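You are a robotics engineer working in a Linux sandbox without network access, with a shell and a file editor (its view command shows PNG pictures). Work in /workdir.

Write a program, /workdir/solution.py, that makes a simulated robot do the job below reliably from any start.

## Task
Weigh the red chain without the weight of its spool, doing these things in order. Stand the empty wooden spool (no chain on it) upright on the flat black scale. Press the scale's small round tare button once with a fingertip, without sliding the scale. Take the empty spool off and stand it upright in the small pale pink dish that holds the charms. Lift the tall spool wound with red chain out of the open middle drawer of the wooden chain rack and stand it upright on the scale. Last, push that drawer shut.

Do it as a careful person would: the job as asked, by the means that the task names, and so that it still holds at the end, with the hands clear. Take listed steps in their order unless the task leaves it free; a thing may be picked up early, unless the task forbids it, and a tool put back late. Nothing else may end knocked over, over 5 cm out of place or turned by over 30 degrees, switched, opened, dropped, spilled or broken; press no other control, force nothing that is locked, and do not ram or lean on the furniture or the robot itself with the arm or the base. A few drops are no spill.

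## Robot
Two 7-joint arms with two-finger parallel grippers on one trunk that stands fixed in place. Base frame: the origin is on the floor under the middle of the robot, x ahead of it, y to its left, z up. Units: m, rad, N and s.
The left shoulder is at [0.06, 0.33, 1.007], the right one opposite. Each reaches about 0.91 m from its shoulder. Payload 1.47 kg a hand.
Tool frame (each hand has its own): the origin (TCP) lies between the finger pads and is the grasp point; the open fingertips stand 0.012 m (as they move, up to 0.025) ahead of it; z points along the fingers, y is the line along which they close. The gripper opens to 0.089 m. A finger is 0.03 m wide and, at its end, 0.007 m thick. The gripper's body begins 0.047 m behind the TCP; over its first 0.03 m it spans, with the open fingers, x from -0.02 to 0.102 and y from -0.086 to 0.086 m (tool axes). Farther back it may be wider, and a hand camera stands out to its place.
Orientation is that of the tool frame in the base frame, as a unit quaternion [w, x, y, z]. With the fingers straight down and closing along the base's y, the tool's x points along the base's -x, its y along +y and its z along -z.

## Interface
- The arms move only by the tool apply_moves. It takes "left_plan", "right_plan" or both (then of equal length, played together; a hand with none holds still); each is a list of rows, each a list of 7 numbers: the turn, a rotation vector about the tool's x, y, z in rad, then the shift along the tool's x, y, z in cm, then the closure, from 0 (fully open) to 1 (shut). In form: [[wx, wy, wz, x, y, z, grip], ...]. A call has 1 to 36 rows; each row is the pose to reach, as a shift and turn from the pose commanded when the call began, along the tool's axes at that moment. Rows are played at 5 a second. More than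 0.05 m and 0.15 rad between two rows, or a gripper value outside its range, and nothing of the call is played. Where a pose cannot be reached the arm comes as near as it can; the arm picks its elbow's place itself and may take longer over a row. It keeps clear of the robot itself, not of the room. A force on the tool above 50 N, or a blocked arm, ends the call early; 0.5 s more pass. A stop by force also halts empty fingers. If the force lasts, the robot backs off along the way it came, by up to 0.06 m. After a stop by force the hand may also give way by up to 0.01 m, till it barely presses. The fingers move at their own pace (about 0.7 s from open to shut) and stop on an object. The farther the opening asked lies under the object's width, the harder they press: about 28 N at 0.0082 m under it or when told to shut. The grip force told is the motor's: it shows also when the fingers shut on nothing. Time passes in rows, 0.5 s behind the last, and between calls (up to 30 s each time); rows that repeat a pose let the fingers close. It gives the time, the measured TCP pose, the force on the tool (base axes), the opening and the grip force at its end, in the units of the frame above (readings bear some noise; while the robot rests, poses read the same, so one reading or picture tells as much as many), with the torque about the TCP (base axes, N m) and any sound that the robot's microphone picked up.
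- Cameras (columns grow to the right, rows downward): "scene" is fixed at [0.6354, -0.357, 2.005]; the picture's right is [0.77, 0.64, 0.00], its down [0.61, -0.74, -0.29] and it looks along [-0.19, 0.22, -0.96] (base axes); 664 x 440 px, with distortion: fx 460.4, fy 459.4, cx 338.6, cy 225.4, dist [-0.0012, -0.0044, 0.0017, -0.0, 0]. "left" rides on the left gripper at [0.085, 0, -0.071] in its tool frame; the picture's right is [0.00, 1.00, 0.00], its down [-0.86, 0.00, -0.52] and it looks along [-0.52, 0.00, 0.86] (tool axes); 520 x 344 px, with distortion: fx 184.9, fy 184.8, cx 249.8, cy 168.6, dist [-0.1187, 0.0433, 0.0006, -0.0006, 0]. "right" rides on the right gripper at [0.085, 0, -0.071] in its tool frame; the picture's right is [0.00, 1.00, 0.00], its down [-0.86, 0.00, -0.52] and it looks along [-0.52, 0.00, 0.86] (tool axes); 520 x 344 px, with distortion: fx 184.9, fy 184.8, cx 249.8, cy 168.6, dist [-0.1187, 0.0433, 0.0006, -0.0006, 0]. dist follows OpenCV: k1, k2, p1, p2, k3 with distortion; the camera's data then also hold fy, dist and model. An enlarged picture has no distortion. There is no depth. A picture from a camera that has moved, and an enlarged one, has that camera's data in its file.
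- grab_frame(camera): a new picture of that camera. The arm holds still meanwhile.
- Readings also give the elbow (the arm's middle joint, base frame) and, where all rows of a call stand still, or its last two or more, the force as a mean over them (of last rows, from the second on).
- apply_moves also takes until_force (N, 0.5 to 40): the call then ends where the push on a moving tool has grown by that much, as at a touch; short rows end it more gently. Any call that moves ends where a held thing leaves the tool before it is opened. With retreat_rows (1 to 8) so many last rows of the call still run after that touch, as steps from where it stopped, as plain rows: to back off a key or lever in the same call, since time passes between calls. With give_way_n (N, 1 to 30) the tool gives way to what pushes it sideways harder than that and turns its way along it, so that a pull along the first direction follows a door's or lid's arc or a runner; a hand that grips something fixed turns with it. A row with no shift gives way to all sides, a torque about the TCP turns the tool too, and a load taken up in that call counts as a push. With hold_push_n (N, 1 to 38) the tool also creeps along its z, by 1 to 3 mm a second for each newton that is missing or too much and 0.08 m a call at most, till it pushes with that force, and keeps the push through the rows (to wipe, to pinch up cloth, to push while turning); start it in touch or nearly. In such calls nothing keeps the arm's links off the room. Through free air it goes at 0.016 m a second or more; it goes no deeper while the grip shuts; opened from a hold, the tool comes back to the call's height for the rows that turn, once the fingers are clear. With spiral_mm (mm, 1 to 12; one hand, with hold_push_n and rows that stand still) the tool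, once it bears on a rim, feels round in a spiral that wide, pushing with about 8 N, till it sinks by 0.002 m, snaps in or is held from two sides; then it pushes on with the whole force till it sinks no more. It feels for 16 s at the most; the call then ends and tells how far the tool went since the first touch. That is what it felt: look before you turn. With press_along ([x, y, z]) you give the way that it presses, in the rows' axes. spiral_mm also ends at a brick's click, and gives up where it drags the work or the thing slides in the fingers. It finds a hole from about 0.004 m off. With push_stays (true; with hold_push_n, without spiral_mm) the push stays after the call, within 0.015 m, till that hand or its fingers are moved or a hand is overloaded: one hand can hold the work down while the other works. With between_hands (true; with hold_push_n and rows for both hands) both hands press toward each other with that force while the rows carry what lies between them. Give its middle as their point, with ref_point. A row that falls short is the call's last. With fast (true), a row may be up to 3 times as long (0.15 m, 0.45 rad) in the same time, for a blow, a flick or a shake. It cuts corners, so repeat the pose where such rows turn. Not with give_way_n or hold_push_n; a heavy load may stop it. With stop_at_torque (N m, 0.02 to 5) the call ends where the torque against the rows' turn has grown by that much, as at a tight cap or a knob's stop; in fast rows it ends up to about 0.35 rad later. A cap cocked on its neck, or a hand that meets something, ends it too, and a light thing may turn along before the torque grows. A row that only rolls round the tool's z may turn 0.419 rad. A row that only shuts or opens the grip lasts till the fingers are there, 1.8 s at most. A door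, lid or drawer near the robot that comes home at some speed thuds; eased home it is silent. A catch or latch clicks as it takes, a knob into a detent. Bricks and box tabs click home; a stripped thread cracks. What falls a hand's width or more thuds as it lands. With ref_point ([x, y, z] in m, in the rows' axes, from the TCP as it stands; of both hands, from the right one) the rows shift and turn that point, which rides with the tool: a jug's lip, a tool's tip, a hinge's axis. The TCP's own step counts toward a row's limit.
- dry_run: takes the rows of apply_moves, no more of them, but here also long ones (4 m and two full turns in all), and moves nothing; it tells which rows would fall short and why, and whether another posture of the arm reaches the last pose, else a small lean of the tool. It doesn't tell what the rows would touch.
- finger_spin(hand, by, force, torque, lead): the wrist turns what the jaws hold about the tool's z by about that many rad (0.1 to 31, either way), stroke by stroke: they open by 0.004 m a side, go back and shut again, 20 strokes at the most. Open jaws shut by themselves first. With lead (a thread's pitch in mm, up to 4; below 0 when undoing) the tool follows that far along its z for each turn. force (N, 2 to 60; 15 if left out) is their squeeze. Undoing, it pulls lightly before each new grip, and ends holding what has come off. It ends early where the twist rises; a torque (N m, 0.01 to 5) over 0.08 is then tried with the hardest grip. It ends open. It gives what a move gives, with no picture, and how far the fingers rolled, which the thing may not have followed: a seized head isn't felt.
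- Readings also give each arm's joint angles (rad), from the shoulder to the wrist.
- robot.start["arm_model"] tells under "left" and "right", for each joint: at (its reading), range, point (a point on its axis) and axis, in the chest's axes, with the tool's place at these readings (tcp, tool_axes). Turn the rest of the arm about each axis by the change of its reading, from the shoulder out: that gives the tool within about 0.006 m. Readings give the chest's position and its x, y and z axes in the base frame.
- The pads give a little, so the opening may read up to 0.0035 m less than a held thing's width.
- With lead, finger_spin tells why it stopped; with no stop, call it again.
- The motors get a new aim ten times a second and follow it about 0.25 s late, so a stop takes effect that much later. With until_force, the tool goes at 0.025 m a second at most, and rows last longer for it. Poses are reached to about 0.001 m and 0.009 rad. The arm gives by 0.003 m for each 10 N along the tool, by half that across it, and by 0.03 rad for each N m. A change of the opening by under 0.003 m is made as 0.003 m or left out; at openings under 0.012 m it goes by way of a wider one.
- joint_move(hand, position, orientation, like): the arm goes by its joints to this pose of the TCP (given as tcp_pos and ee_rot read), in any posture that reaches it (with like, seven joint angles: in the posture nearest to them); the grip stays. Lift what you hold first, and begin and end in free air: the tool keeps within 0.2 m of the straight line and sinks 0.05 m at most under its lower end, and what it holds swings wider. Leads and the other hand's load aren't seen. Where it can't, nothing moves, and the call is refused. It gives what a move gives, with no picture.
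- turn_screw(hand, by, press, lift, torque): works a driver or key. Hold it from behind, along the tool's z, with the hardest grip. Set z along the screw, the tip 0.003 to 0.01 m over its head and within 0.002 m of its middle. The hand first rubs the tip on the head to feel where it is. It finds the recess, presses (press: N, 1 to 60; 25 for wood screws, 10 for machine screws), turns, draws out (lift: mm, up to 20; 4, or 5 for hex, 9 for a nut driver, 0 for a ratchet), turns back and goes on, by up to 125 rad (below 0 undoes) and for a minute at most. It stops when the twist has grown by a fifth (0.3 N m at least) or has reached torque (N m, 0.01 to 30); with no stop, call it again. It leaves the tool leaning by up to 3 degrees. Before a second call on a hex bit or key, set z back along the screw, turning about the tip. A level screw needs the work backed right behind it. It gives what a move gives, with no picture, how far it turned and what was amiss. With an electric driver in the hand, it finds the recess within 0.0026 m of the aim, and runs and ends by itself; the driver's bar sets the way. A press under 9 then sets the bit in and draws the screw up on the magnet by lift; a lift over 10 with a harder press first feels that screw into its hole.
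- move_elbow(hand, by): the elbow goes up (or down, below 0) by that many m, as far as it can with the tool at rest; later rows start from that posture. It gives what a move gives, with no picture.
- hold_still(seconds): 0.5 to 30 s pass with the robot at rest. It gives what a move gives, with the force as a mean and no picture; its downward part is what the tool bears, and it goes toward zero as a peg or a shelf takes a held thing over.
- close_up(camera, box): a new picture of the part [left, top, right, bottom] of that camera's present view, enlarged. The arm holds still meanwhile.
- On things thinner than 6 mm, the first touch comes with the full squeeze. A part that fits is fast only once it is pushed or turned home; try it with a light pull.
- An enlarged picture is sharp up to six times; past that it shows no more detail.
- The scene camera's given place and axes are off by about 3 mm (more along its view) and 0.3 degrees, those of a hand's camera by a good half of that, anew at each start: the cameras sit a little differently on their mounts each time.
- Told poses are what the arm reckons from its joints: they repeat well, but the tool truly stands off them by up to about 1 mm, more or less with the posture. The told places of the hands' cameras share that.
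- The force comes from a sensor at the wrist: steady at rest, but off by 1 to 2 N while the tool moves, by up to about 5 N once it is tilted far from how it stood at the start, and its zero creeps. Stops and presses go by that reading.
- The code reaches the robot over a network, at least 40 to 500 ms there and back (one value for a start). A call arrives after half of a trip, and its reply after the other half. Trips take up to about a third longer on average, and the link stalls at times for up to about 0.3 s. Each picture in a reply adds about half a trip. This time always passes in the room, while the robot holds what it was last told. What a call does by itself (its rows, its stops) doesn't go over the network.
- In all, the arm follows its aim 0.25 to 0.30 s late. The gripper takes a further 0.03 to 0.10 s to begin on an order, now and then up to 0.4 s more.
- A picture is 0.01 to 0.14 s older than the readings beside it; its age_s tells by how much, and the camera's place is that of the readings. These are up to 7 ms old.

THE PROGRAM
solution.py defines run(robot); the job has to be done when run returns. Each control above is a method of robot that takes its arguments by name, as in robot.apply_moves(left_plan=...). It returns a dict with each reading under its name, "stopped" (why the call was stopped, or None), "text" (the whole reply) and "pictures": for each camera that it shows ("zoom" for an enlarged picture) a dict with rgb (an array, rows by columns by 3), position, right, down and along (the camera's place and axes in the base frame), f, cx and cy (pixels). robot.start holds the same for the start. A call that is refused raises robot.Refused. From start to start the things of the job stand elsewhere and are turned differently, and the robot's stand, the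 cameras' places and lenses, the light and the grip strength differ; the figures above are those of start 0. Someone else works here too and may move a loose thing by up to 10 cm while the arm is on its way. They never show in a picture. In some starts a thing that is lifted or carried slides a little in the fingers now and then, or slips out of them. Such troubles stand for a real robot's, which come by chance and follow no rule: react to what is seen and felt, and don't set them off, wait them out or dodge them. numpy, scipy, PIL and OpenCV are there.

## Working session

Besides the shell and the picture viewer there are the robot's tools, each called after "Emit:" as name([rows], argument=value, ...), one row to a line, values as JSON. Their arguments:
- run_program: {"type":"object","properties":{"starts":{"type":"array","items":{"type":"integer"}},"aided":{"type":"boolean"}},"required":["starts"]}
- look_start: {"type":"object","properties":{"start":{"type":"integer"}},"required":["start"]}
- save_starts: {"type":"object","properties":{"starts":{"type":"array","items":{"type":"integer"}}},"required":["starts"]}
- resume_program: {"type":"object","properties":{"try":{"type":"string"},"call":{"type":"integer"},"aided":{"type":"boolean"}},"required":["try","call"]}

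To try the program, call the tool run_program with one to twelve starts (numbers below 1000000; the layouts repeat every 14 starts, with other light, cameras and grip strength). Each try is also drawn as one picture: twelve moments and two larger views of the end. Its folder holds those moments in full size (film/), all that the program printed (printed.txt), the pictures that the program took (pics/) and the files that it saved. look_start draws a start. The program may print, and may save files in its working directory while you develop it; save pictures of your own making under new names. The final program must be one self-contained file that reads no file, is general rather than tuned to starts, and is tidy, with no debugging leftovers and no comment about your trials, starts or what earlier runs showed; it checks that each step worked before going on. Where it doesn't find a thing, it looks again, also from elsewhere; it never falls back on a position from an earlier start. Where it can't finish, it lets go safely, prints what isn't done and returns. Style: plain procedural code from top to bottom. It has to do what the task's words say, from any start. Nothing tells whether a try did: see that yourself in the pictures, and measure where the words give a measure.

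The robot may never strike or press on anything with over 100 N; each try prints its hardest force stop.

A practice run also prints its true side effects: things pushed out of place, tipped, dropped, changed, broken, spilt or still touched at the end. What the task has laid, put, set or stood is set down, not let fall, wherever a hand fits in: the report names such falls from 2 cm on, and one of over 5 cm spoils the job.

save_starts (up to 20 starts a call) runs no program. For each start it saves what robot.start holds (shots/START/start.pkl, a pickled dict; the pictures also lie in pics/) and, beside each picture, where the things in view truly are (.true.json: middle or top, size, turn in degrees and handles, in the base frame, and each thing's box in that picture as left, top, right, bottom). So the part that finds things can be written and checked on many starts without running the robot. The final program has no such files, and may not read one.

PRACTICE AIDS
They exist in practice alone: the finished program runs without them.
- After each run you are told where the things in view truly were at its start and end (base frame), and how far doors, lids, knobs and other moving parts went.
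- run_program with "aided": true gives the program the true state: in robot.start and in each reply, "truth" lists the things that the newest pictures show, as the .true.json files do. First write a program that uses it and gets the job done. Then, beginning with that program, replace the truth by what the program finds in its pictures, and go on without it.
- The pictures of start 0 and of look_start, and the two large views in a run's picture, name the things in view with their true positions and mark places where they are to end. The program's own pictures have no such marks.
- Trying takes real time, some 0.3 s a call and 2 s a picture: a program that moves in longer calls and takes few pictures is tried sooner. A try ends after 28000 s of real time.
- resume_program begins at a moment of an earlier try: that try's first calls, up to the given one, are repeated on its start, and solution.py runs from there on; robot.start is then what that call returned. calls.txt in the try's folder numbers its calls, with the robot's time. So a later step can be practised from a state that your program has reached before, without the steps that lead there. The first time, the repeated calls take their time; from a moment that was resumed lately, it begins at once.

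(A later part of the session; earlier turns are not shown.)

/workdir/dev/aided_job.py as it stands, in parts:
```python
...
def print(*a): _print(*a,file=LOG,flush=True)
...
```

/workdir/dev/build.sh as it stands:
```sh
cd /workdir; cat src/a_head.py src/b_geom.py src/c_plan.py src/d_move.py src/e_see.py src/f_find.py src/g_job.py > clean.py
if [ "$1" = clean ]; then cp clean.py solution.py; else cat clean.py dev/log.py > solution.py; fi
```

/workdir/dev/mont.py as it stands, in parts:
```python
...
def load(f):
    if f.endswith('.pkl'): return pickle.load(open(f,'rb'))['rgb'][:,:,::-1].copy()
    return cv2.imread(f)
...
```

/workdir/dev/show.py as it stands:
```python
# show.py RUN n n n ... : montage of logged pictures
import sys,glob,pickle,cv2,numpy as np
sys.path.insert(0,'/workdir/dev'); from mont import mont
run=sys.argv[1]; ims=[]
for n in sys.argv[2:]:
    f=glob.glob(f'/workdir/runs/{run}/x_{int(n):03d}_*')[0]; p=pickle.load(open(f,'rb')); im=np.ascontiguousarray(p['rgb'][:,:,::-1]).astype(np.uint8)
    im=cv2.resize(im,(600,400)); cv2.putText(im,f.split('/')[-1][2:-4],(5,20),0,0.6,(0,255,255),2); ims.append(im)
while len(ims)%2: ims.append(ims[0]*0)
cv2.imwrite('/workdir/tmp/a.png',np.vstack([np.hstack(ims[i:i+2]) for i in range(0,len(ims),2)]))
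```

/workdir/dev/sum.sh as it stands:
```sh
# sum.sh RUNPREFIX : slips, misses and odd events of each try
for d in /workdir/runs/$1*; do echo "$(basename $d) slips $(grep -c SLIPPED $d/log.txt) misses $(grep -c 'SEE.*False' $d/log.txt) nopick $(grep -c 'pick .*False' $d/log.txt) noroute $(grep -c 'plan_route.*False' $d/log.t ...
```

Emit:
run_program(starts=[300,301,302,303,304,305,306,307,308,309,310,311], aided=true)

```text
start 300: the program ran to its end; ended at 129 s after 73 calls; force stops 0; side effects: none; picture: runs/038_start300/film.png
truly, at the start (base frame, m): empty spool middle [0.488, -0.265, 0.962], turned -140.0 degrees; bench scale pan top [0.782, 0.121, 0.958], turned -61.0 degrees; bench scale tare button middle [0.718, 0.022, 0.959], slid to -0.0 (shut 0.0, open 0.002); charm dish top [0.834, -0.125, 0.944], turned 99.0 degrees; red enamel chain spool middle [0.646, 0.402, 1.109], turned -90.0 degrees; middle chain drawer middle [0.621, 0.459, 1.106], slid to 0.125 (shut 0.0, open 0.125); bench scale middle [0.766, 0.112, 0.949], turned -61.0 degrees; green bead chain middle [0.579, 0.355, 1.123]; blue enamel chain middle [0.579, 0.375, 1.124]; red enamel chain middle [0.58, 0.395, 1.125]; rainbow enamel chain middle [0.58, 0.415, 1.127]
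truly, at the end (base frame, m): empty spool middle [0.837, -0.123, 0.968], turned -103.0 degrees; bench scale pan top [0.782, 0.121, 0.958], turned -61.0 degrees; bench scale tare button middle [0.718, 0.022, 0.959], slid to -0.0 (shut 0.0, open 0.002); charm dish top [0.834, -0.125, 0.944], turned 99.0 degrees; red enamel chain spool middle [0.646, 0.402, 1.109], turned -90.0 degrees; middle chain drawer middle [0.621, 0.459, 1.106], slid to 0.125 (shut 0.0, open 0.125); bench scale middle [0.766, 0.112, 0.949], turned -61.0 degrees; charm dish middle [0.834, -0.125, 0.952], turned 99.0 degrees; gold star charm middle [0.832, -0.111, 0.945], turned 99.0 degrees; silver star charm middle [0.823, -0.134, 0.945], turned -141.0 degrees; gold flower charm middle [0.847, -0.13, 0.945], turned -21.0 degrees; spare gold rope chain spool middle [0.85, -0.23, 0.962], turned -90.0 degrees; welding stylus middle [0.788, -0.295, 0.948], turned -90.0 degrees; gift box lid middle [1.05, -0.15, 0.968], turned -90.0 degrees; gift box middle [1.05, -0.15, 0.957], turned -90.0 degrees; stylus lead middle [0.986, -0.293, 0.943]
truly, parts that move: bench scale tare button slides from 0 (shut) to 2 (open) mm: -0 at the start, -0 to -0 on the way, -0 at the end; middle chain drawer slides from 0 (shut) to 125 (open) mm: 125 at the start, 125 to 125 on the way, 125 at the end
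at 0.040 True True Done.

start 301: the program ran to its end; ended at 193 s after 109 calls; force stops 0; side effects: none; picture: runs/038_start301/film.png
truly, at the start (base frame, m): empty spool middle [0.481, -0.198, 0.962], turned -154.0 degrees; bench scale pan top [0.783, 0.088, 0.958], turned -81.0 degrees; bench scale tare button middle [0.689, 0.017, 0.959], slid to -0.0 (shut 0.0, open 0.002); charm dish top [0.67, -0.17, 0.944], turned -115.0 degrees; red enamel chain spool middle [0.596, 0.352, 1.109], turned -90.0 degrees; middle chain drawer middle [0.571, 0.409, 1.106], slid to 0.125 (shut 0.0, open 0.125); bench scale middle [0.765, 0.085, 0.949], turned -81.0 degrees; green bead chain middle [0.529, 0.305, 1.123]; blue enamel chain middle [0.529, 0.325, 1.124]; red enamel chain middle [0.53, 0.345, 1.125]; rainbow enamel chain middle [0.53, 0.365, 1.127]; green enamel chain middle [0.53, 0.404, 1.126]; gold figaro chain middle [0.53, 0.423, 1.125]; gold rolo chain middle [0.53, 0.443, 1.124]; gold wheat chain middle [0.53, 0.465, 1.127]; pink bead chain spool middle [0.63, 0.297, 1.102], turned -90.0 degrees
truly, at the end (base frame, m): empty spool middle [0.673, -0.171, 0.968], turned -119.0 degrees; bench scale pan top [0.783, 0.088, 0.958], turned -81.0 degrees; bench scale tare button middle [0.689, 0.017, 0.959], slid to -0.0 (shut 0.0, open 0.002); charm dish top [0.67, -0.17, 0.944], turned -115.0 degrees; red enamel chain spool middle [0.596, 0.352, 1.109], turned -90.0 degrees; middle chain drawer middle [0.571, 0.409, 1.106], slid to 0.125 (shut 0.0, open 0.125); bench scale middle [0.765, 0.085, 0.949], turned -81.0 degrees; gold flower charm middle [0.662, -0.159, 0.945], turned 125.0 degrees; charm dish middle [0.67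, -0.17, 0.952], turned -115.0 degrees; gold star charm middle [0.664, -0.183, 0.945], turned -115.0 degrees; silver star charm middle [0.684, -0.169, 0.945], turned 5.0 degrees; spare gold rope chain spool middle [0.8, -0.28, 0.962], turned -90.0 degrees; welding stylus middle [0.738, -0.345, 0.948], turned -90.0 degrees; gold rolo chain spool middle [0.595, 0.457, 1.102], turned -90.0 degrees; gold cable chain spool middle [0.596, 0.491, 1.102], turned -90.0 degrees; green enamel chain spool middle [0.596, 0.421, 1.102], turned -90.0 degrees
truly, parts that move: bench scale tare button slides from 0 (shut) to 2 (open) mm: -0 at the start, -0 to -0 on the way, -0 at the end; middle chain drawer slides from 0 (shut) to 125 (open) mm: 125 at the start, 125 to 125 on the way, 125 at the end; bottom chain drawer slides from 0 (shut) to 125 (open) mm: 0 at the start, 0 to 0 on the way, 0 at the end
at 0.070 True True Done.

start 302: the program ran to its end; ended at 91 s after 63 calls; force stops 0; side effects: none; picture: runs/038_start302/film.png
truly, at the start (base frame, m): empty spool middle [0.754, 0.056, 0.962], turned -143.0 degrees; bench scale pan top [0.599, 0.388, 0.958], turned 49.0 degrees; bench scale tare button middle [0.714, 0.361, 0.959], slid to -0.0 (shut 0.0, open 0.002); charm dish top [0.862, 0.339, 0.944], turned 51.0 degrees; red enamel chain spool middle [0.42, 0.565, 1.109], turned -45.0 degrees; middle chain drawer middle [0.362, 0.587, 1.106], slid to 0.125 (shut 0.0, open 0.125); bench scale middle [0.613, 0.376, 0.949], turned 49.0 degrees; red enamel chain middle [0.378, 0.512, 1.125]; blue enamel chain middle [0.392, 0.498, 1.124]; rainbow enamel chain middle [0.364, 0.527, 1.127]; green bead chain middle [0.405, 0.484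, 1.123]; pink bead chain middle [0.42, 0.471, 1.124]; gold paperclip chain middle [0.35, 0.541, 1.127]; turquoise bead chain middle [0.433, 0.458, 1.125]; green enamel chain middle [0.337, 0.554, 1.126]; gold figaro chain middle [0.323, 0.568, 1.125]
truly, at the end (base frame, m): empty spool middle [0.661, 0.116, 0.962], turned -62.0 degrees; bench scale pan top [0.599, 0.388, 0.958], turned 49.0 degrees; bench scale tare button middle [0.714, 0.361, 0.959], slid to -0.0 (shut 0.0, open 0.002); charm dish top [0.862, 0.339, 0.944], turned 51.0 degrees; red enamel chain spool middle [0.42, 0.565, 1.109], turned -45.0 degrees; middle chain drawer middle [0.362, 0.587, 1.106], slid to 0.125 (shut 0.0, open 0.125); bench scale middle [0.613, 0.376, 0.949], turned 49.0 degrees; gold flower charm middle [0.867, 0.326, 0.945], turned -69.0 degrees; silver star charm middle [0.848, 0.341, 0.945], turned 171.0 degrees; charm dish middle [0.862, 0.339, 0.952], turned 51.0 degrees; gold star charm middle [0.871, 0.35, 0.945], turned 51.0 degrees; welding stylus middle [1.013, 0.172, 0.948], turned -45.0 degrees; spare gold rope chain spool middle [1.011, 0.262, 0.962], turned -45.0 degrees; copper earth plate middle [1.116, 0.07, 0.946], turned -45.0 degrees
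truly, parts that move: bench scale tare button slides from 0 (shut) to 2 (open) mm: -0 at the start, -0 to -0 on the way, -0 at the end; middle chain drawer slides from 0 (shut) to 125 (open) mm: 125 at the start, 125 to 125 on the way, 125 at the end
Stuck no hand can bring the empty spool to the scale

start 303: the program ran to its end; ended at 99 s after 63 calls; force stops 0; side effects: none; picture: runs/038_start303/film.png
truly, at the start (base frame, m): empty spool middle [0.654, -0.044, 0.962], turned 90.0 degrees; bench scale pan top [0.684, 0.313, 0.958], turned 19.0 degrees; bench scale tare button middle [0.771, 0.233, 0.959], slid to -0.0 (shut 0.0, open 0.002); charm dish top [0.814, -0.073, 0.944], turned 16.0 degrees; red enamel chain spool middle [0.385, 0.458, 1.109], turned -45.0 degrees; middle chain drawer middle [0.327, 0.481, 1.106], slid to 0.125 (shut 0.0, open 0.125); bench scale middle [0.69, 0.296, 0.949], turned 19.0 degrees; turquoise bead chain middle [0.398, 0.351, 1.125]; pink bead chain middle [0.384, 0.364, 1.124]; garnet bead chain middle [0.412, 0.336, 1.124]; green bead chain middle [0.37, 0.378, 1.123]; blue enamel chain middle [0.356, 0.392, 1.124]; red enamel chain middle [0.343, 0.406, 1.125]; rainbow enamel chain middle [0.329, 0.421, 1.127]; gold paperclip chain middle [0.315, 0.435, 1.127]; green enamel chain middle [0.301, 0.448, 1.126]
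truly, at the end (base frame, m): empty spool middle [0.683, 0.315, 0.98], turned 22.0 degrees; bench scale pan top [0.684, 0.313, 0.958], turned 19.0 degrees; bench scale tare button middle [0.771, 0.233, 0.959], slid to -0.0 (shut 0.0, open 0.002); charm dish top [0.814, -0.073, 0.944], turned 16.0 degrees; red enamel chain spool middle [0.389, 0.463, 1.109], turned -45.0 degrees; middle chain drawer middle [0.332, 0.486, 1.106], slid to 0.118 (shut 0.0, open 0.125); bench scale middle [0.69, 0.296, 0.949], turned 19.0 degrees; antique gold rope chain middle [0.486, 0.41, 0.997]; pink bead chain spool middle [0.452, 0.448, 1.102], turned -45.0 degrees; rose gold heart chain middle [0.511, 0.466, 1.251]; green bead chain middle [0.375, 0.383, 1.123]; rose gold heart chain spool middle [0.548, 0.519, 1.226], turned -45.0 degrees; silver disc chain middle [0.422, 0.473, 0.996]; rose gold oval chain middle [0.482, 0.494, 1.249]; right looped gold chain middle [0.35, 0.412, 1.064]; silver disc chain spool middle [0.433, 0.511, 0.976], turned -45.0 degrees
truly, parts that move: bench scale tare button slides from 0 (shut) to 2 (open) mm: -0 at the start, -0 to -0 on the way, -0 at the end; middle chain drawer slides from 0 (shut) to 125 (open) mm: 125 at the start, 118 to 125 on the way, 118 at the end
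at 0.046 False True Done.

start 304: the program ran to its end; ended at 104 s after 61 calls; force stops 0; side effects: none; picture: runs/038_start304/film.png
truly, at the start (base frame, m): empty spool middle [0.791, 0.048, 0.962], turned -65.0 degrees; bench scale pan top [0.667, 0.33, 0.958], turned -126.0 degrees; bench scale tare button middle [0.551, 0.346, 0.959], slid to -0.0 (shut 0.0, open 0.002); charm dish top [0.714, -0.031, 0.944], turned 75.0 degrees; red enamel chain spool middle [0.42, 0.494, 1.109], turned -45.0 degrees; middle chain drawer middle [0.362, 0.516, 1.106], slid to 0.125 (shut 0.0, open 0.125); bench scale middle [0.653, 0.34, 0.949], turned -126.0 degrees; green bead chain middle [0.405, 0.414, 1.123]; blue enamel chain middle [0.392, 0.428, 1.124]; red enamel chain middle [0.378, 0.442, 1.125]; rainbow enamel chain middle [0.364, 0.456, 1.127]; gold paperclip chain middle [0.35, 0.471, 1.127]; green enamel chain middle [0.337, 0.484, 1.126]; gold figaro chain middle [0.323, 0.497, 1.125]; gold rolo chain middle [0.309, 0.511, 1.124]; gold wheat chain middle [0.293, 0.527, 1.127]
truly, at the end (base frame, m): empty spool middle [0.668, 0.329, 0.98], turned 2.0 degrees; bench scale pan top [0.667, 0.33, 0.958], turned -126.0 degrees; bench scale tare button middle [0.551, 0.346, 0.959], slid to -0.0 (shut 0.0, open 0.002); charm dish top [0.714, -0.031, 0.944], turned 75.0 degrees; red enamel chain spool middle [0.42, 0.494, 1.109], turned -45.0 degrees; middle chain drawer middle [0.362, 0.516, 1.106], slid to 0.125 (shut 0.0, open 0.125); bench scale middle [0.653, 0.34, 0.949], turned -126.0 degrees; pink bead chain spool middle [0.483, 0.479, 1.102], turned -45.0 degrees; large gold paperclip chain middle [0.559, 0.487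, 1.248]; rose gold cable chain spool middle [0.52, 0.539, 0.976], turned -45.0 degrees; silver disc chain middle [0.457, 0.509, 0.996]; rose gold heart chain middle [0.546, 0.501, 1.251]; rose gold heart chain spool middle [0.583, 0.554, 1.226], turned -45.0 degrees; silver disc chain spool middle [0.468, 0.546, 0.976], turned -45.0 degrees; rose gold oval chain middle [0.517, 0.529, 1.249]; rose gold paperclip chain spool middle [0.605, 0.599, 1.226], turned -45.0 degrees
truly, parts that move: bench scale tare button slides from 0 (shut) to 2 (open) mm: -0 at the start, -0 to -0 on the way, -0 at the end; middle chain drawer slides from 0 (shut) to 125 (open) mm: 125 at the start, 125 to 125 on the way, 125 at the end
at 0.041 False True Done.

start 305: the program ran to its end; ended at 191 s after 106 calls; force stops 0; side effects: none; picture: runs/038_start305/film.png
truly, at the start (base frame, m): empty spool middle [0.44, -0.47, 0.962], turned 60.0 degrees; bench scale pan top [0.604, -0.192, 0.958], turned 87.0 degrees; bench scale tare button middle [0.71, -0.142, 0.959], slid to -0.0 (shut 0.0, open 0.002); charm dish top [0.734, -0.43, 0.944], turned 159.0 degrees; red enamel chain spool middle [0.546, 0.102, 1.109], turned -90.0 degrees; middle chain drawer middle [0.521, 0.159, 1.106], slid to 0.125 (shut 0.0, open 0.125); bench scale middle [0.622, -0.193, 0.949], turned 87.0 degrees; green bead chain middle [0.479, 0.055, 1.123]; blue enamel chain middle [0.479, 0.075, 1.124]; pink bead chain middle [0.479, 0.036, 1.124]; red enamel chain middle [0.48, 0.095, 1.125]; rainbow enamel chain middle [0.48, 0.115, 1.127]; green enamel chain middle [0.48, 0.154, 1.126]; gold figaro chain middle [0.48, 0.173, 1.125]; gold rolo chain middle [0.479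, 0.193, 1.124]; gold wheat chain middle [0.48, 0.215, 1.127]
truly, at the end (base frame, m): empty spool middle [0.736, -0.432, 0.968], turned 161.0 degrees; bench scale pan top [0.604, -0.192, 0.958], turned 87.0 degrees; bench scale tare button middle [0.71, -0.142, 0.959], slid to -0.0 (shut 0.0, open 0.002); charm dish top [0.734, -0.43, 0.944], turned 159.0 degrees; red enamel chain spool middle [0.546, 0.102, 1.109], turned -90.0 degrees; middle chain drawer middle [0.521, 0.159, 1.106], slid to 0.125 (shut 0.0, open 0.125); bench scale middle [0.622, -0.193, 0.949], turned 87.0 degrees; gold star charm middle [0.721, -0.425, 0.945], turned 159.0 degrees; charm dish middle [0.734, -0.43, 0.952], turned 159.0 degrees; gold flower charm middle [0.745, -0.421, 0.945], turned 39.0 degrees; silver star charm middle [0.736, -0.444, 0.945], turned -81.0 degrees; spare gold rope chain spool middle [0.75, -0.53, 0.962], turned -90.0 degrees; welding stylus middle [0.688, -0.595, 0.948], turned -90.0 degrees; gift box lid middle [0.95, -0.45, 0.968], turned -90.0 degrees; gift box middle [0.95, -0.45, 0.957], turned -90.0 degrees; double gold curb chain middle [0.48, 0.314, 1.128]
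truly, parts that move: bench scale tare button slides from 0 (shut) to 2 (open) mm: -0 at the start, -0 to -0 on the way, -0 at the end; middle chain drawer slides from 0 (shut) to 125 (open) mm: 125 at the start, 125 to 125 on the way, 125 at the end
at 0.116 True True Done.

start 306: the program ran to its end; ended at 93 s after 51 calls; force stops 0; side effects: none; picture: runs/038_start306/film.png
truly, at the start (base frame, m): empty spool middle [0.461, -0.319, 0.962], turned -114.0 degrees; bench scale pan top [0.79, -0.086, 0.958], turned 177.0 degrees; bench scale tare button middle [0.741, 0.021, 0.959], slid to -0.0 (shut 0.0, open 0.002); charm dish top [0.449, -0.21, 0.944], turned -63.0 degrees; red enamel chain spool middle [0.596, 0.352, 1.109], turned -90.0 degrees; middle chain drawer middle [0.571, 0.409, 1.106], slid to 0.125 (shut 0.0, open 0.125); bench scale middle [0.791, -0.068, 0.949], turned 177.0 degrees; green bead chain middle [0.529, 0.305, 1.123]; blue enamel chain middle [0.529, 0.325, 1.124]; red enamel chain middle [0.53, 0.345, 1.125]; rainbow enamel chain middle [0.53, 0.365, 1.127]; gold flower charm middle [0.435, -0.209, 0.945], turned 177.0 degrees; charm dish middle [0.449, -0.21, 0.952], turned -63.0 degrees; green enamel chain middle [0.53, 0.404, 1.126]; gold figaro chain middle [0.53, 0.423, 1.125]; gold rolo chain middle [0.53, 0.443, 1.124]
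truly, at the end (base frame, m): empty spool middle [0.774, -0.086, 0.98], turned -131.0 degrees; bench scale pan top [0.79, -0.086, 0.958], turned 177.0 degrees; bench scale tare button middle [0.741, 0.021, 0.959], slid to -0.0 (shut 0.0, open 0.002); charm dish top [0.449, -0.21, 0.944], turned -63.0 degrees; red enamel chain spool middle [0.596, 0.352, 1.109], turned -90.0 degrees; middle chain drawer middle [0.571, 0.409, 1.106], slid to 0.125 (shut 0.0, open 0.125); bench scale middle [0.791, -0.068, 0.949], turned 177.0 degrees; spare gold rope chain spool middle [0.8, -0.28, 0.962], turned -90.0 degrees; gold wheat chain middle [0.53, 0.465, 1.127]; gold ring chain middle [0.53, 0.503, 1.125]; gold rolo chain middle [0.53, 0.443, 1.124]; gold figaro chain middle [0.53, 0.423, 1.125]; double gold curb chain middle [0.53, 0.564, 1.128]; welding stylus middle [0.738, -0.345, 0.948], turned -90.0 degrees; gift box lid middle [1.0, -0.2, 0.968], turned -90.0 degrees; gift box middle [1.0, -0.2, 0.957], turned -90.0 degrees
truly, parts that move: bench scale tare button slides from 0 (shut) to 2 (open) mm: -0 at the start, -0 to -0 on the way, -0 at the end; middle chain drawer slides from 0 (shut) to 125 (open) mm: 125 at the start, 125 to 125 on the way, 125 at the end
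at 0.140 False True Done.

start 307: the program ran to its end; ended at 171 s after 95 calls; force stops 0; side effects: none; picture: runs/038_start307/film.png
truly, at the start (base frame, m): empty spool middle [0.463, -0.441, 0.962], turned 137.0 degrees; bench scale pan top [0.743, -0.172, 0.958], turned -16.0 degrees; bench scale tare button middle [0.767, -0.287, 0.959], slid to -0.0 (shut 0.0, open 0.002); charm dish top [0.688, -0.408, 0.944], turned -97.0 degrees; red enamel chain spool middle [0.646, 0.102, 1.109], turned -90.0 degrees; middle chain drawer middle [0.621, 0.159, 1.106], slid to 0.125 (shut 0.0, open 0.125); bench scale middle [0.738, -0.189, 0.949], turned -16.0 degrees; green bead chain middle [0.579, 0.055, 1.123]; blue enamel chain middle [0.579, 0.075, 1.124]; red enamel chain middle [0.58, 0.095, 1.125]; rainbow enamel chain middle [0.58, 0.115, 1.127]; green enamel chain middle [0.58, 0.154, 1.126]; gold figaro chain middle [0.58, 0.173, 1.125]; gold rolo chain middle [0.579, 0.193, 1.124]; gold wheat chain middle [0.58, 0.215, 1.127]; gold ring chain middle [0.58, 0.254, 1.125]
truly, at the end (base frame, m): empty spool middle [0.692, -0.41, 0.968], turned -173.0 degrees; bench scale pan top [0.743, -0.172, 0.958], turned -16.0 degrees; bench scale tare button middle [0.767, -0.287, 0.959], slid to -0.0 (shut 0.0, open 0.002); charm dish top [0.688, -0.408, 0.944], turned -97.0 degrees; red enamel chain spool middle [0.646, 0.102, 1.109], turned -90.0 degrees; middle chain drawer middle [0.621, 0.159, 1.106], slid to 0.125 (shut 0.0, open 0.125); bench scale middle [0.738, -0.189, 0.949], turned -16.0 degrees; gold flower charm middle [0.677, -0.399, 0.945], turned 143.0 degrees; charm dish middle [0.688, -0.408, 0.952], turned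 -97.0 degrees; silver star charm middle [0.701, -0.403, 0.945], turned 23.0 degrees; gold star charm middle [0.686, -0.422, 0.945], turned -97.0 degrees; spare gold rope chain spool middle [0.85, -0.53, 0.962], turned -90.0 degrees; welding stylus middle [0.788, -0.595, 0.948], turned -90.0 degrees; double gold curb chain middle [0.58, 0.314, 1.128]; posy of silk roses middle [0.663, 0.501, 1.121], turned -90.0 degrees; gold ring chain middle [0.58, 0.254, 1.125]
truly, parts that move: bench scale tare button slides from 0 (shut) to 2 (open) mm: -0 at the start, -0 to -0 on the way, -0 at the end; middle chain drawer slides from 0 (shut) to 125 (open) mm: 125 at the start, 125 to 125 on the way, 125 at the end
at 0.058 True True Done.

start 308: the program ran to its end; ended at 192 s after 117 calls; force stops 0; side effects: none; picture: runs/038_start308/film.png
truly, at the start (base frame, m): empty spool middle [0.477, -0.414, 0.962], turned -57.0 degrees; bench scale pan top [0.685, -0.162, 0.958], turned 91.0 degrees; bench scale tare button middle [0.788, -0.106, 0.959], slid to -0.0 (shut 0.0, open 0.002); charm dish top [0.701, -0.33, 0.944], turned 63.0 degrees; red enamel chain spool middle [0.596, 0.152, 1.109], turned -90.0 degrees; middle chain drawer middle [0.571, 0.209, 1.106], slid to 0.125 (shut 0.0, open 0.125); bench scale middle [0.703, -0.162, 0.949], turned 91.0 degrees; green bead chain middle [0.529, 0.105, 1.123]; blue enamel chain middle [0.529, 0.125, 1.124]; red enamel chain middle [0.53, 0.145, 1.125]; rainbow enamel chain middle [0.53, 0.165, 1.127]; green enamel chain middle [0.53, 0.204, 1.126]; gold figaro chain middle [0.53, 0.223, 1.125]; gold rolo chain middle [0.529, 0.243, 1.124]; gold wheat chain middle [0.53, 0.265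, 1.127]; gold ring chain middle [0.53, 0.304, 1.125]
truly, at the end (base frame, m): empty spool middle [0.702, -0.326, 0.968], turned 171.0 degrees; bench scale pan top [0.685, -0.162, 0.958], turned 91.0 degrees; bench scale tare button middle [0.788, -0.106, 0.959], slid to -0.0 (shut 0.0, open 0.002); charm dish top [0.701, -0.33, 0.944], turned 63.0 degrees; red enamel chain spool middle [0.596, 0.152, 1.109], turned -90.0 degrees; middle chain drawer middle [0.571, 0.209, 1.106], slid to 0.125 (shut 0.0, open 0.125); bench scale middle [0.703, -0.162, 0.949], turned 91.0 degrees; silver star charm middle [0.687, -0.331, 0.945], turned -177.0 degrees; charm dish middle [0.701, -0.33, 0.952], turned 63.0 degrees; gold flower charm middle [0.708, -0.342, 0.945], turned -57.0 degrees; spare gold rope chain spool middle [0.8, -0.48, 0.962], turned -90.0 degrees; welding stylus middle [0.738, -0.545, 0.948], turned -90.0 degrees; double gold curb chain middle [0.53, 0.364, 1.128]; stylus lead middle [0.936, -0.543, 0.943]; gift box lid middle [1.0, -0.4, 0.968], turned -90.0 degrees; posy of silk roses middle [0.613, 0.551, 1.121], turned -90.0 degrees
truly, parts that move: bench scale tare button slides from 0 (shut) to 2 (open) mm: -0 at the start, -0 to -0 on the way, -0 at the end; middle chain drawer slides from 0 (shut) to 125 (open) mm: 125 at the start, 125 to 125 on the way, 125 at the end
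at 0.179 True True Done.

start 309: the program ran to its end; ended at 156 s after 124 calls; force stops 0; side effects: none; picture: runs/038_start309/film.png
truly, at the start (base frame, m): empty spool middle [0.486, -0.643, 0.962], turned -53.0 degrees; bench scale pan top [0.774, -0.361, 0.958], turned -29.0 degrees; bench scale tare button middle [0.772, -0.479, 0.959], slid to -0.0 (shut 0.0, open 0.002); charm dish top [0.61, -0.653, 0.944], turned -94.0 degrees; red enamel chain spool middle [0.646, 0.052, 1.109], turned -90.0 degrees; middle chain drawer middle [0.621, 0.109, 1.106], slid to 0.125 (shut 0.0, open 0.125); bench scale middle [0.765, -0.377, 0.949], turned -29.0 degrees; green bead chain middle [0.579, 0.005, 1.123]; blue enamel chain middle [0.579, 0.025, 1.124]; red enamel chain middle [0.58, 0.045, 1.125]; rainbow enamel chain middle [0.58, 0.065, 1.127]; green enamel chain middle [0.58, 0.104, 1.126]; gold figaro chain middle [0.58, 0.123, 1.125]; gold rolo chain middle [0.579, 0.143, 1.124]; gold wheat chain middle [0.58, 0.165, 1.127]; gold ring chain middle [0.58, 0.203, 1.125]
truly, at the end (base frame, m): empty spool middle [0.773, -0.362, 0.98], turned -5.0 degrees; bench scale pan top [0.774, -0.361, 0.958], turned -29.0 degrees; bench scale tare button middle [0.772, -0.479, 0.959], slid to -0.0 (shut 0.0, open 0.002); charm dish top [0.61, -0.653, 0.944], turned -94.0 degrees; red enamel chain spool middle [0.646, 0.052, 1.109], turned -90.0 degrees; middle chain drawer middle [0.621, 0.109, 1.106], slid to 0.125 (shut 0.0, open 0.125); bench scale middle [0.765, -0.377, 0.949], turned -29.0 degrees; spare gold rope chain spool middle [0.85, -0.58, 0.962], turned -90.0 degrees; welding stylus middle [0.788, -0.645, 0.948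], turned -90.0 degrees; pink bead chain spool middle [0.68, -0.003, 1.102], turned -90.0 degrees; silver star charm middle [0.623, -0.647, 0.945], turned 26.0 degrees; rose gold heart chain spool middle [0.804, -0.021, 1.226], turned -90.0 degrees; gold flower charm middle [0.598, -0.645, 0.945], turned 146.0 degrees; charm dish middle [0.61, -0.653, 0.952], turned -94.0 degrees; gift box lid middle [1.05, -0.5, 0.968], turned -90.0 degrees; gift box middle [1.05, -0.5, 0.957], turned -90.0 degrees
truly, parts that move: bench scale tare button slides from 0 (shut) to 2 (open) mm: -0 at the start, -0 to -0 on the way, -0 at the end; middle chain drawer slides from 0 (shut) to 125 (open) mm: 125 at the start, 125 to 125 on the way, 125 at the end; welder power key slides from 0 (shut) to 2 (open) mm: -0 at the start, -0 to -0 on the way, -0 at the end; bottom chain drawer slides from 0 (shut) to 125 (open) mm: 0 at the start, 0 to 0 on the way, 0 at the end
at 0.128 False True Done.

start 310: the program ran to its end; ended at 97 s after 62 calls; force stops 0; side effects: none; picture: runs/038_start310/film.png
truly, at the start (base frame, m): empty spool middle [0.59, -0.421, 0.962], turned -18.0 degrees; bench scale pan top [0.715, -0.158, 0.958], turned 10.0 degrees; bench scale tare button middle [0.787, -0.251, 0.959], slid to -0.0 (shut 0.0, open 0.002); charm dish top [0.732, -0.433, 0.944], turned -27.0 degrees; red enamel chain spool middle [0.696, 0.102, 1.109], turned -90.0 degrees; middle chain drawer middle [0.671, 0.159, 1.106], slid to 0.125 (shut 0.0, open 0.125); bench scale middle [0.718, -0.176, 0.949], turned 10.0 degrees; green bead chain middle [0.629, 0.055, 1.123]; blue enamel chain middle [0.629, 0.075, 1.124]; red enamel chain middle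 [0.63, 0.095, 1.125]; rainbow enamel chain middle [0.63, 0.115, 1.127]; green enamel chain middle [0.63, 0.154, 1.126]; gold figaro chain middle [0.63, 0.173, 1.125]; gold rolo chain middle [0.629, 0.193, 1.124]; gold wheat chain middle [0.63, 0.215, 1.127]; green enamel chain spool middle [0.696, 0.171, 1.102], turned -90.0 degrees
truly, at the end (base frame, m): empty spool middle [0.715, -0.157, 0.98], turned 1.0 degrees; bench scale pan top [0.715, -0.158, 0.958], turned 10.0 degrees; bench scale tare button middle [0.787, -0.251, 0.959], slid to -0.0 (shut 0.0, open 0.002); charm dish top [0.732, -0.433, 0.944], turned -27.0 degrees; red enamel chain spool middle [0.696, 0.102, 1.109], turned -90.0 degrees; middle chain drawer middle [0.671, 0.159, 1.106], slid to 0.125 (shut 0.0, open 0.125); bench scale middle [0.718, -0.176, 0.949], turned 10.0 degrees; antique gold rope chain spool middle [0.767, 0.021, 0.976], turned -90.0 degrees; pink bead chain spool middle [0.73, 0.047, 1.102], turned -90.0 degrees; green bead chain middle [0.629, 0.055, 1.123]; blue enamel chain middle [0.629, 0.075, 1.124]; silver disc chain middle [0.733, 0.086, 0.996]; rose gold cable chain spool middle [0.799, 0.063, 0.976], turned -90.0 degrees; large gold paperclip chain middle [0.79, -0.001, 1.248]; red enamel chain middle [0.63, 0.095, 1.125]; rose gold heart chain middle [0.79, 0.018, 1.251]
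truly, parts that move: bench scale tare button slides from 0 (shut) to 2 (open) mm: -0 at the start, -0 to -0 on the way, -0 at the end; middle chain drawer slides from 0 (shut) to 125 (open) mm: 125 at the start, 125 to 125 on the way, 125 at the end
at 0.087 False True Done.

start 311: the program ran to its end; ended at 114 s after 72 calls; force stops 0; side effects: none; picture: runs/038_start311/film.png
truly, at the start (base frame, m): empty spool middle [0.497, -0.336, 0.962], turned -172.0 degrees; bench scale pan top [0.594, 0.042, 0.958], turned 81.0 degrees; bench scale tare button middle [0.706, 0.079, 0.959], slid to -0.0 (shut 0.0, open 0.002); charm dish top [0.857, -0.156, 0.944], turned 33.0 degrees; red enamel chain spool middle [0.596, 0.352, 1.109], turned -90.0 degrees; middle chain drawer middle [0.571, 0.409, 1.106], slid to 0.125 (shut 0.0, open 0.125); bench scale middle [0.612, 0.039, 0.949], turned 81.0 degrees; green bead chain middle [0.529, 0.305, 1.123]; blue enamel chain middle [0.529, 0.325, 1.124]; red enamel chain middle [0.53, 0.345, 1.125]; rainbow enamel chain middle [0.53, 0.365, 1.127]; gold paperclip chain middle [0.53, 0.385, 1.127]; green enamel chain middle [0.53, 0.404, 1.126]; gold figaro chain middle [0.53, 0.423, 1.125]; pink bead chain spool middle [0.63, 0.297, 1.102], turned -90.0 degrees; gold rolo chain middle [0.53, 0.443, 1.124]
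truly, at the end (base frame, m): empty spool middle [0.596, 0.043, 0.98], turned 40.0 degrees; bench scale pan top [0.594, 0.042, 0.958], turned 81.0 degrees; bench scale tare button middle [0.706, 0.079, 0.959], slid to -0.0 (shut 0.0, open 0.002); charm dish top [0.857, -0.156, 0.944], turned 33.0 degrees; red enamel chain spool middle [0.596, 0.352, 1.109], turned -90.0 degrees; middle chain drawer middle [0.571, 0.409, 1.106], slid to 0.125 (shut 0.0, open 0.125); bench scale middle [0.612, 0.039, 0.949], turned 81.0 degrees; gold wheat chain middle [0.53, 0.465, 1.127]; gold ring chain middle [0.53, 0.503, 1.125]; gold rolo chain middle [0.53, 0.443, 1.124]; gold figaro chain middle [0.53, 0.423, 1.125]; double gold curb chain middle [0.53, 0.564, 1.128]; green enamel chain middle [0.53, 0.404, 1.126]; antique gold rope chain spool middle [0.667, 0.271, 0.976], turned -90.0 degrees; pink bead chain spool middle [0.63, 0.297, 1.102], turned -90.0 degrees; silver star charm middle [0.845, -0.15, 0.945], turned 153.0 degrees
truly, parts that move: bench scale tare button slides from 0 (shut) to 2 (open) mm: -0 at the start, -0 to -0 on the way, -0 at the end; middle chain drawer slides from 0 (shut) to 125 (open) mm: 125 at the start, 125 to 125 on the way, 125 at the end
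at 0.215 False True Done.
```

```bash
cd /workdir; sh dev/build.sh; sh dev/sum.sh 038
```

```text
038_start300 slips 1 misses 0 nopick 0 noroute 0 clicks 0 thud 0 moved 1 0.92  at 0.040 True True Done.
038_start301 slips 1 misses 0 nopick 0 noroute 0 clicks 0 thud 0 moved 1 0.30 0.88  at 0.070 True True Done.
038_start302 slips 1 misses 2 nopick 1 noroute 0 clicks 0 thud 0 moved 2 0.96  Stuck no hand can bring the empty spool to the scale
038_start303 slips 1 misses 1 nopick 0 noroute 0 clicks 0 thud 0 moved 1 0.83  at 0.046 False True Done.
038_start304 slips 1 misses 1 nopick 0 noroute 0 clicks 0 thud 0 moved 1 0.88  at 0.041 False True Done.
038_start305 slips 1 misses 1 nopick 0 noroute 0 clicks 0 thud 0 moved 0 0.31 0.30 0.29 0.94  at 0.116 True True Done.
038_start306 slips 1 misses 0 nopick 0 noroute 0 clicks 0 thud 0 moved 1 0.72  at 0.140 False True Done.
038_start307 slips 1 misses 1 nopick 0 noroute 0 clicks 0 thud 0 moved 0 0.82  at 0.058 True True Done.
038_start308 slips 1 misses 1 nopick 0 noroute 0 clicks 0 thud 0 moved 1 0.30 0.29 0.30 0.90  at 0.179 True True Done.
038_start309 slips 1 misses 6 nopick 0 noroute 0 clicks 0 thud 0 moved 1 0.94  at 0.128 False True Done.
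038_start310 slips 1 misses 1 nopick 0 noroute 0 clicks 0 thud 0 moved 1 0.94  at 0.087 False True Done.
038_start311 slips 1 misses 1 nopick 0 noroute 0 clicks 0 thud 0 moved 1 0.29 0.88  at 0.215 False True Done.
```

```bash
cd /workdir; grep -v "  fit" runs/038_start302/log.txt | cut -c1-190 | tail -32; echo; grep -v "  fit" runs/038_start303/log.txt | cut -c1-190 | tail -38
```

```text
 14   24.4 plan_grip ['empty', 'scale'] ('left', array([ 0.754,  0.055,  0.982, -0.378,  0.524]), 0.048, np.float64(0.73)) 0.7s
 14   24.4 plan_route ['left'] True 1.4s
 15   28.1    move l 4 [ 0.726  0.066  1.043 -0.376  0.522] miss 1.6 F [ 0.  -0.2  0.1] w 0.0476   
 18   28.1 SEE left empty True pics 8-10 [0.754 0.055 0.961 0.    0.   ] shift 0  err [-0. -1. -1.] tilt 0 age 28
 18   28.1 plan_grip ['empty', 'scale'] ('left', array([ 0.754,  0.054,  0.982, -0.378,  0.524]), 0.048, np.float64(0.73)) 1.7s
 19   33.3    move l 7 [ 0.754  0.055  1.004 -0.374  0.526] miss 1.6 F [0. 0. 0.] w 0.0476   
 20   35.9    move l 9 [ 0.754  0.054  0.982 -0.384  0.524] miss 1.4 F [ 0.1 -0.1  0. ] w 0.0476   
 22   39.9    move l 8 [ 0.754  0.054  1.029 -0.376  0.524] miss 0.8 F [ 0.3 -0.1 -0.1] w 0.0269   
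 22   39.9 pick ['empty', 'scale'] True 30.2s
 22   39.9 plan_rest ['scale'] ('left', array([0.598, 0.392, 1.   , 0.813, 0.524]), True, np.float64(0.88)) 0.1s
 22   39.9 plan_route ['left'] True 2.7s
 24   45.0 DROP 0.12847664670567202 [ 0.76   0.157  1.028 -0.241  0.476]
 25   47.4 SLIPPED [ 0.759  0.158  1.029 -0.241  0.476] None
 34   50.1 SEE scene empty False pics 11-18 [0.758 0.158 0.961 0.    0.   ] shift 0 unsure err [20. 43. -1.] tilt 0 age 50
 34   50.1 plan_route ['left'] True 0.6s
 35   59.4    move l 19 [0.28  0.482 1.248 0.616 0.177] miss 4.0 F [0.1 0.2 0.2] w 0.0   
 38   59.4 SEE scene empty True pics 19-21 [0.735 0.119 0.961 0.    0.   ] shift 45 unsure err [-3.  4. -1.] tilt 0 age 59
 38   59.4 plan_grip ['empty', 'scale'] ('left', array([ 0.735,  0.119,  0.982, -0.564,  0.524]), 0.048, np.float64(1.06)) 0.6s
 39   63.7 plan_route ['left'] True 0.4s
 40   68.4    move l 17 [ 0.709  0.133  1.042 -0.568  0.524] miss 2.9 F [ 0.  -0.3 -0.1] w 0.0476   
 43   68.4 likeness [] 0.96232015 0.0s
 43   68.4 SEE left empty True pics 22-24 [0.736 0.114 0.961 0.    0.   ] shift 6  err [-2. -1. -1.] tilt 0 age 68
 43   68.4 plan_grip ['empty', 'scale'] ('left', array([ 0.736,  0.114,  0.982, -0.571,  0.524]), 0.048, np.float64(0.68)) 0.5s
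 45   68.4 SEE left empty True pics 25-26 [0.736 0.114 0.961 0.    0.   ] shift 0  err [-2. -1. -1.] tilt 0 age 68
 45   68.4 plan_grip ['empty', 'scale'] ('left', array([ 0.736,  0.114,  0.982, -0.571,  0.524]), 0.048, np.float64(0.68)) 0.5s
 46   74.8    move l 7 [ 0.736  0.114  1.004 -0.566  0.528] miss 2.2 F [ 0.   0.  -0.3] w 0.0476   
 47   77.6    move l 9 [ 0.736  0.114  0.982 -0.576  0.516] miss 2.2 F [-0.1 -0.1  0.3] w 0.0476   
 50   83.6    move l 8 [ 0.712  0.13   1.042 -0.575  0.525] miss 1.7 F [ 0.1 -0.2  0.1] w 0.0483   
 50   83.6 pick ['empty', 'scale'] False 27.0s
 50   83.6 plan_grip ['empty', 'scale'] ('left', array([ 0.736,  0.114,  0.982, -0.571,  0.524]), 0.048, np.float64(0.68)) 0.5s
 57   83.6 SEE left empty False pics 27-33 [0.736 0.114 0.961 0.    0.   ] shift 0  err [75. -2. -1.] tilt 0 age 84
 64   83.6 SEE scene empty True pics 34-40 [0.99  0.265 0.961 0.    0.   ] shift 295  err [329. 149.  -1.] tilt 0 age 84

 33   41.1 SEE scene empty False pics 11-18 [ 0.651 -0.046  0.961  0.     0.   ] shift 0 unsure err [ 20. -31.   7.] tilt 90 age 41
 33   41.1 plan_route ['left'] True 0.4s
 34   47.2    move l 16 [ 0.346  0.332  1.28  -0.916  0.89 ] miss 1.8 F [-0.7  0.   0. ] w 0.0   
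 35   50.9    move l 15 [0.281 0.485 1.247 0.612 0.44 ] miss 1.0 F [-0.1 -0.1  0.7] w 0.0   
 38   50.9 SEE scene empty True pics 19-21 [ 0.626 -0.012  0.954  2.204  1.584] shift 42 unsure err [-5.  3.  0.] tilt 90 age 51
 38   50.9 plan_grip ['empty', 'scale'] ('left', array([ 0.612,  0.007,  0.972,  2.204, -0.349]), 0.039, np.float64(2.74)) 1.5s
 39   54.5 plan_route ['left'] True 1.9s
 40   58.9    move l 15 [ 0.418  0.354  1.316  1.845 -0.205] miss 1.6 F [-0.4 -0.2  0.2] w 0.0389   
 41   62.6    move l 15 [ 0.628 -0.02   1.035  2.198 -0.349] miss 4.5 F [-0.6 -0.3  0.5] w 0.0389   
 44   62.6 likeness [] 0.8326557 0.0s
 44   62.6 SEE left empty True pics 22-24 [ 0.631 -0.015  0.952  2.209  1.542] shift 6  err [-0.  0. -2.] tilt 90 age 63
 44   62.6 plan_grip ['empty', 'scale'] ('left', array([ 0.616,  0.005,  0.97 ,  2.209, -0.436]), 0.039, np.float64(2.38)) 1.3s
 44   62.6 plan_route ['left'] True 0.5s
 45   66.2    move l 4 [ 0.634 -0.018  1.03   2.208 -0.437] miss 1.2 F [-0.6 -0.1  0.5] w 0.0389   
 47   66.2 SEE left empty True pics 25-26 [ 0.63  -0.015  0.954  2.2    1.572] shift 0  err [-1.  0. -0.] tilt 90 age 66
 47   66.2 plan_grip ['empty', 'scale'] ('left', array([ 0.615,  0.006,  0.972,  2.2  , -0.524]), 0.039, np.float64(2.47)) 2.5s
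 48   70.6    move l 7 [ 0.616  0.005  0.993  2.207 -0.528] miss 2.5 F [-0.6 -0.2  0.3] w 0.0389   
 49   73.0    move l 9 [ 0.616  0.007  0.972  2.197 -0.523] miss 1.5 F [-0.5 -0.3  0.5] w 0.0389   
 51   76.9    move l 8 [ 0.615  0.005  1.018  2.199 -0.525] miss 1.2 F [-0.5 -0.1  0.2] w 0.0273   
 51   76.9 pick ['empty', 'scale'] True 26.7s
 51   76.9 plan_rest ['scale'] ('left', array([0.669, 0.298, 1.005, 1.02 , 1.047]), True, np.float64(1.61)) 0.1s
 51   76.9 plan_route ['left'] True 0.9s
 52   81.0    move l 12 [0.66  0.144 1.038 1.441 0.405] miss 1.9 F [ 0.4 -0.2  0.3] w 0.0273   
 53   83.8    move l 11 [0.644 0.26  1.035 1.026 1.05 ] miss 2.0 F [-0.2  0.   0.7] w 0.0273   
 54   83.8 SEE left scale True pics 27-27 [0.69  0.295 0.958 0.336 0.   ] shift 6  err [ 0. -1.  9.] tilt 0 age 84
 54   83.8    in hand off [ 0.2  2.2 -1.7] tilt 2 age 84
 54   83.8 plan_rest ['scale'] ('left', array([0.675, 0.297, 1.005, 1.019, 1.047]), True, np.float64(1.6)) 0.0s
 54   83.8 plan_route ['left'] True 1.2s
 55   86.7    move l 4 [0.651 0.259 1.034 1.018 1.048] miss 0.7 F [-0.5  0.   0.6] w 0.0273   
 56   86.7 SEE left scale True pics 28-28 [0.69  0.295 0.958 0.336 0.   ] shift 0  err [ 0. -1.  9.] tilt 0 age 87
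 56   86.7    in hand off [ 0.1  2.3 -1.6] tilt 2 age 87
 56   86.7 plan_rest ['scale'] ('left', array([0.675, 0.297, 1.005, 1.019, 1.047]), True, np.float64(1.6)) 0.0s
 57   88.8    move l 5 [0.675 0.297 1.034 1.018 1.048] miss 0.8 F [-0.4 -0.1  0.9] w 0.0273   
 58   90.6    move l 6 [0.675 0.297 1.018 1.018 1.048] miss 0.9 F [-0.3  0.1  0.7] w 0.0273   
 59   94.0    move l 24 [0.675 0.297 1.008 1.017 1.041] miss 13.5 F [0.1 0.1 1.6] w 0.0273 stopped in row 14 (left hand): the force  
 61   97.9    move l 9 [0.659 0.272 1.065 1.019 1.051] miss 1.3 F [-0.3  0.1  0.7] w 0.0389   
 62   97.9 SEE left scale True pics 29-29 [0.69  0.296 0.958 0.332 0.   ] shift 1  err [0. 0. 9.] tilt 0 age 98
 64   97.9 SEE left empty True pics 30-31 [0.683 0.313 0.979 0.    0.   ] shift 2  err [-0. -2. -1.] tilt 0 age 98
```

```bash
cd /workdir; python3 dev/show.py 038_start302 27 34 39 40; python3 - <<'E'
import glob,pickle,numpy as np
np.set_printoptions(precision=3,suppress=True,linewidth=200)
for f in sorted(glob.glob('runs/038_start303/x_*')):
    s=pickle.load(open(f,'rb'))['state']
    d=[t.get('now') for t in s.get('truth',[]) if t['name']=='middle chain drawer']
    if d: print(f[-18:-4],s['t'],d,end='; ')
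print()
g={}; exec(open('clean.py').read(),g)
arms,M=pickle.load(open('runs/038_start303/moves.pkl','rb')); g['arms'].update(arms); g['found'].update(s['found'])
for hand,q0,poses,q1,dt,st,o in M:
    q=np.array([q0]); worst=(9,)
    for p in poses:
        q,_=g['follow'](hand,q,p[None],4); c,r=g['balls'](hand,q,0.039); d=g['distance'](c,g['boxes'](g['found']['drawer'],g['DRAWER_BOXES']))[0]-r
        if d.min()<worst[0]: worst=(d.min(),int(d.argmin()),c[0,d.argmin()],p)
    if worst[0]<0.05: print(hand,len(poses),'%.1f'%dt,'room %.3f ball %d'%worst[:2],worst[2],worst[3],'qerr',np.array(q1)-q[0])
print(len(r))
E
grep -E "move|ELBOW" runs/038_start303/log.txt | cut -c1-150 | head -8
```

```text
03/x_001_scene 0.0 [0.125]; 03/x_002_scene 0.0 [0.125]; 03/x_003_scene 0.0 [0.125]; 03/x_004_scene 0.0 [0.125]; /x_005_scene_z 0.0 [0.125]; 303/x_006_left 22.1 [0.125]; 3/x_007_left_z 22.1 [0.125]; 3/x_008_left_z 22.1 [0.125]; 303/x_009_left 22.1 [0.125]; 3/x_010_left_z 22.1 [0.125]; 03/x_011_scene 41.1 [0.125]; /x_012_scene_z 41.1 [0.125]; /x_013_scene_z 41.1 [0.125]; /x_014_scene_z 41.1 [0.125]; /x_015_scene_z 41.1 [0.125]; /x_016_scene_z 41.1 [0.125]; /x_017_scene_z 41.1 [0.125]; /x_018_scene_z 41.1 [0.125]; 03/x_019_scene 50.9 [0.125]; /x_020_scene_z 50.9 [0.125]; /x_021_scene_z 50.9 [0.125]; 303/x_022_left 62.6 [0.125]; 3/x_023_left_z 62.6 [0.125]; 3/x_024_left_z 62.6 [0.125]; 303/x_025_left 66.2 [0.125]; 3/x_026_left_z 66.2 [0.125]; 303/x_027_left 83.8 [0.118]; 303/x_028_left 86.7 [0.118]; 303/x_029_left 97.9 [0.118]; 303/x_030_left 97.9 [0.118]; 3/x_031_left_z 97.9 [0.118]; 
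left 16 6.1 room 0.049 ball 25 [0.418 0.273 1.246] [ 0.442  0.165  1.223 -1.348  1.001] qerr [ 0.022  0.001 -0.007 -0.007 -0.01  -0.002  0.014]
left 15 3.7 room 0.033 ball 0 [0.293 0.465 1.223] [0.281 0.485 1.247 0.611 0.436] qerr [ 0.011 -0.003 -0.002  0.002 -0.007 -0.003  0.008]
left 15 4.4 room 0.040 ball 8 [0.271 0.497 1.23 ] [0.288 0.482 1.254 0.711 0.393] qerr [ 0.056  0.001 -0.048  0.001 -0.008 -0.003  0.007]
left 9 2.4 room 0.049 ball 37 [0.374 0.213 1.196] [ 0.615  0.006  0.972  2.2   -0.524] qerr [ 0.006 -0.004 -0.008  0.001  0.005 -0.001 -0.006]
left 12 4.1 room 0.030 ball 36 [0.401 0.247 1.237] [ 0.664  0.084  1.044  1.877 -0.155] qerr [ 0.008  0.    -0.022 -0.004  0.019 -0.001 -0.011]
left 5 2.1 room 0.045 ball 37 [0.386 0.221 1.216] [0.675 0.297 1.034 1.019 1.047] qerr [ 0.005 -0.002 -0.006  0.002 -0.002 -0.002  0.001]
left 6 1.8 room 0.040 ball 37 [0.389 0.221 1.206] [0.675 0.297 1.017 1.019 1.047] qerr [ 0.003 -0.003 -0.003  0.004 -0.002 -0.001  0.001]
left 24 3.4 room 0.034 ball 37 [0.393 0.221 1.193] [0.675 0.297 0.995 1.019 1.047] qerr [-0.002 -0.016  0.003 -0.011  0.018  0.005 -0.031]
left 9 2.4 room 0.039 ball 37 [0.389 0.222 1.206] [0.675 0.297 1.016 1.017 1.041] qerr [ 0.008 -0.005 -0.009  0.006 -0.001 -0.005  0.004]
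40
  7    7.3    move r 11 [ 0.365 -0.281  1.298  1.868  0.225] miss 1.1 F [0.  0.1 0.1] w 0.0888   
  8   10.1    move r 11 [ 0.256 -0.385  1.318  0.576  0.304] miss 1.6 F [-0.1  0.5 -0.1] w 0.0888   
  9   13.0    move r 11 [ 0.281 -0.486  1.247 -0.612  0.179] miss 1.5 F [-0.2  0.2 -0.1] w 0.0888   
 11   18.6    move l 14 [ 0.31   0.15   1.312 -1.818  0.58 ] miss 0.9 F [-0.3 -0.1 -0.2] w 0.0481   
 12   22.1    move l 14 [ 0.642 -0.013  1.042 -1.348  0.873] miss 1.1 F [-0.6  0.1 -0.1] w 0.0481   
 18   27.4    move l 7 [ 0.652 -0.047  1.005 -1.346  0.873] miss 1.9 F [-0.5  0.3  0.1] w 0.0481   
 19   29.8    move l 9 [ 0.651 -0.046  0.982 -1.357  0.876] miss 2.2 F [-0.6  0.2  0.2] w 0.0481   
 24   38.5    move l 2 [ 0.651 -0.046  1.029 -1.348  0.87 ] miss 1.4 F [-0.6  0.1  0.1] w 0.0   
```

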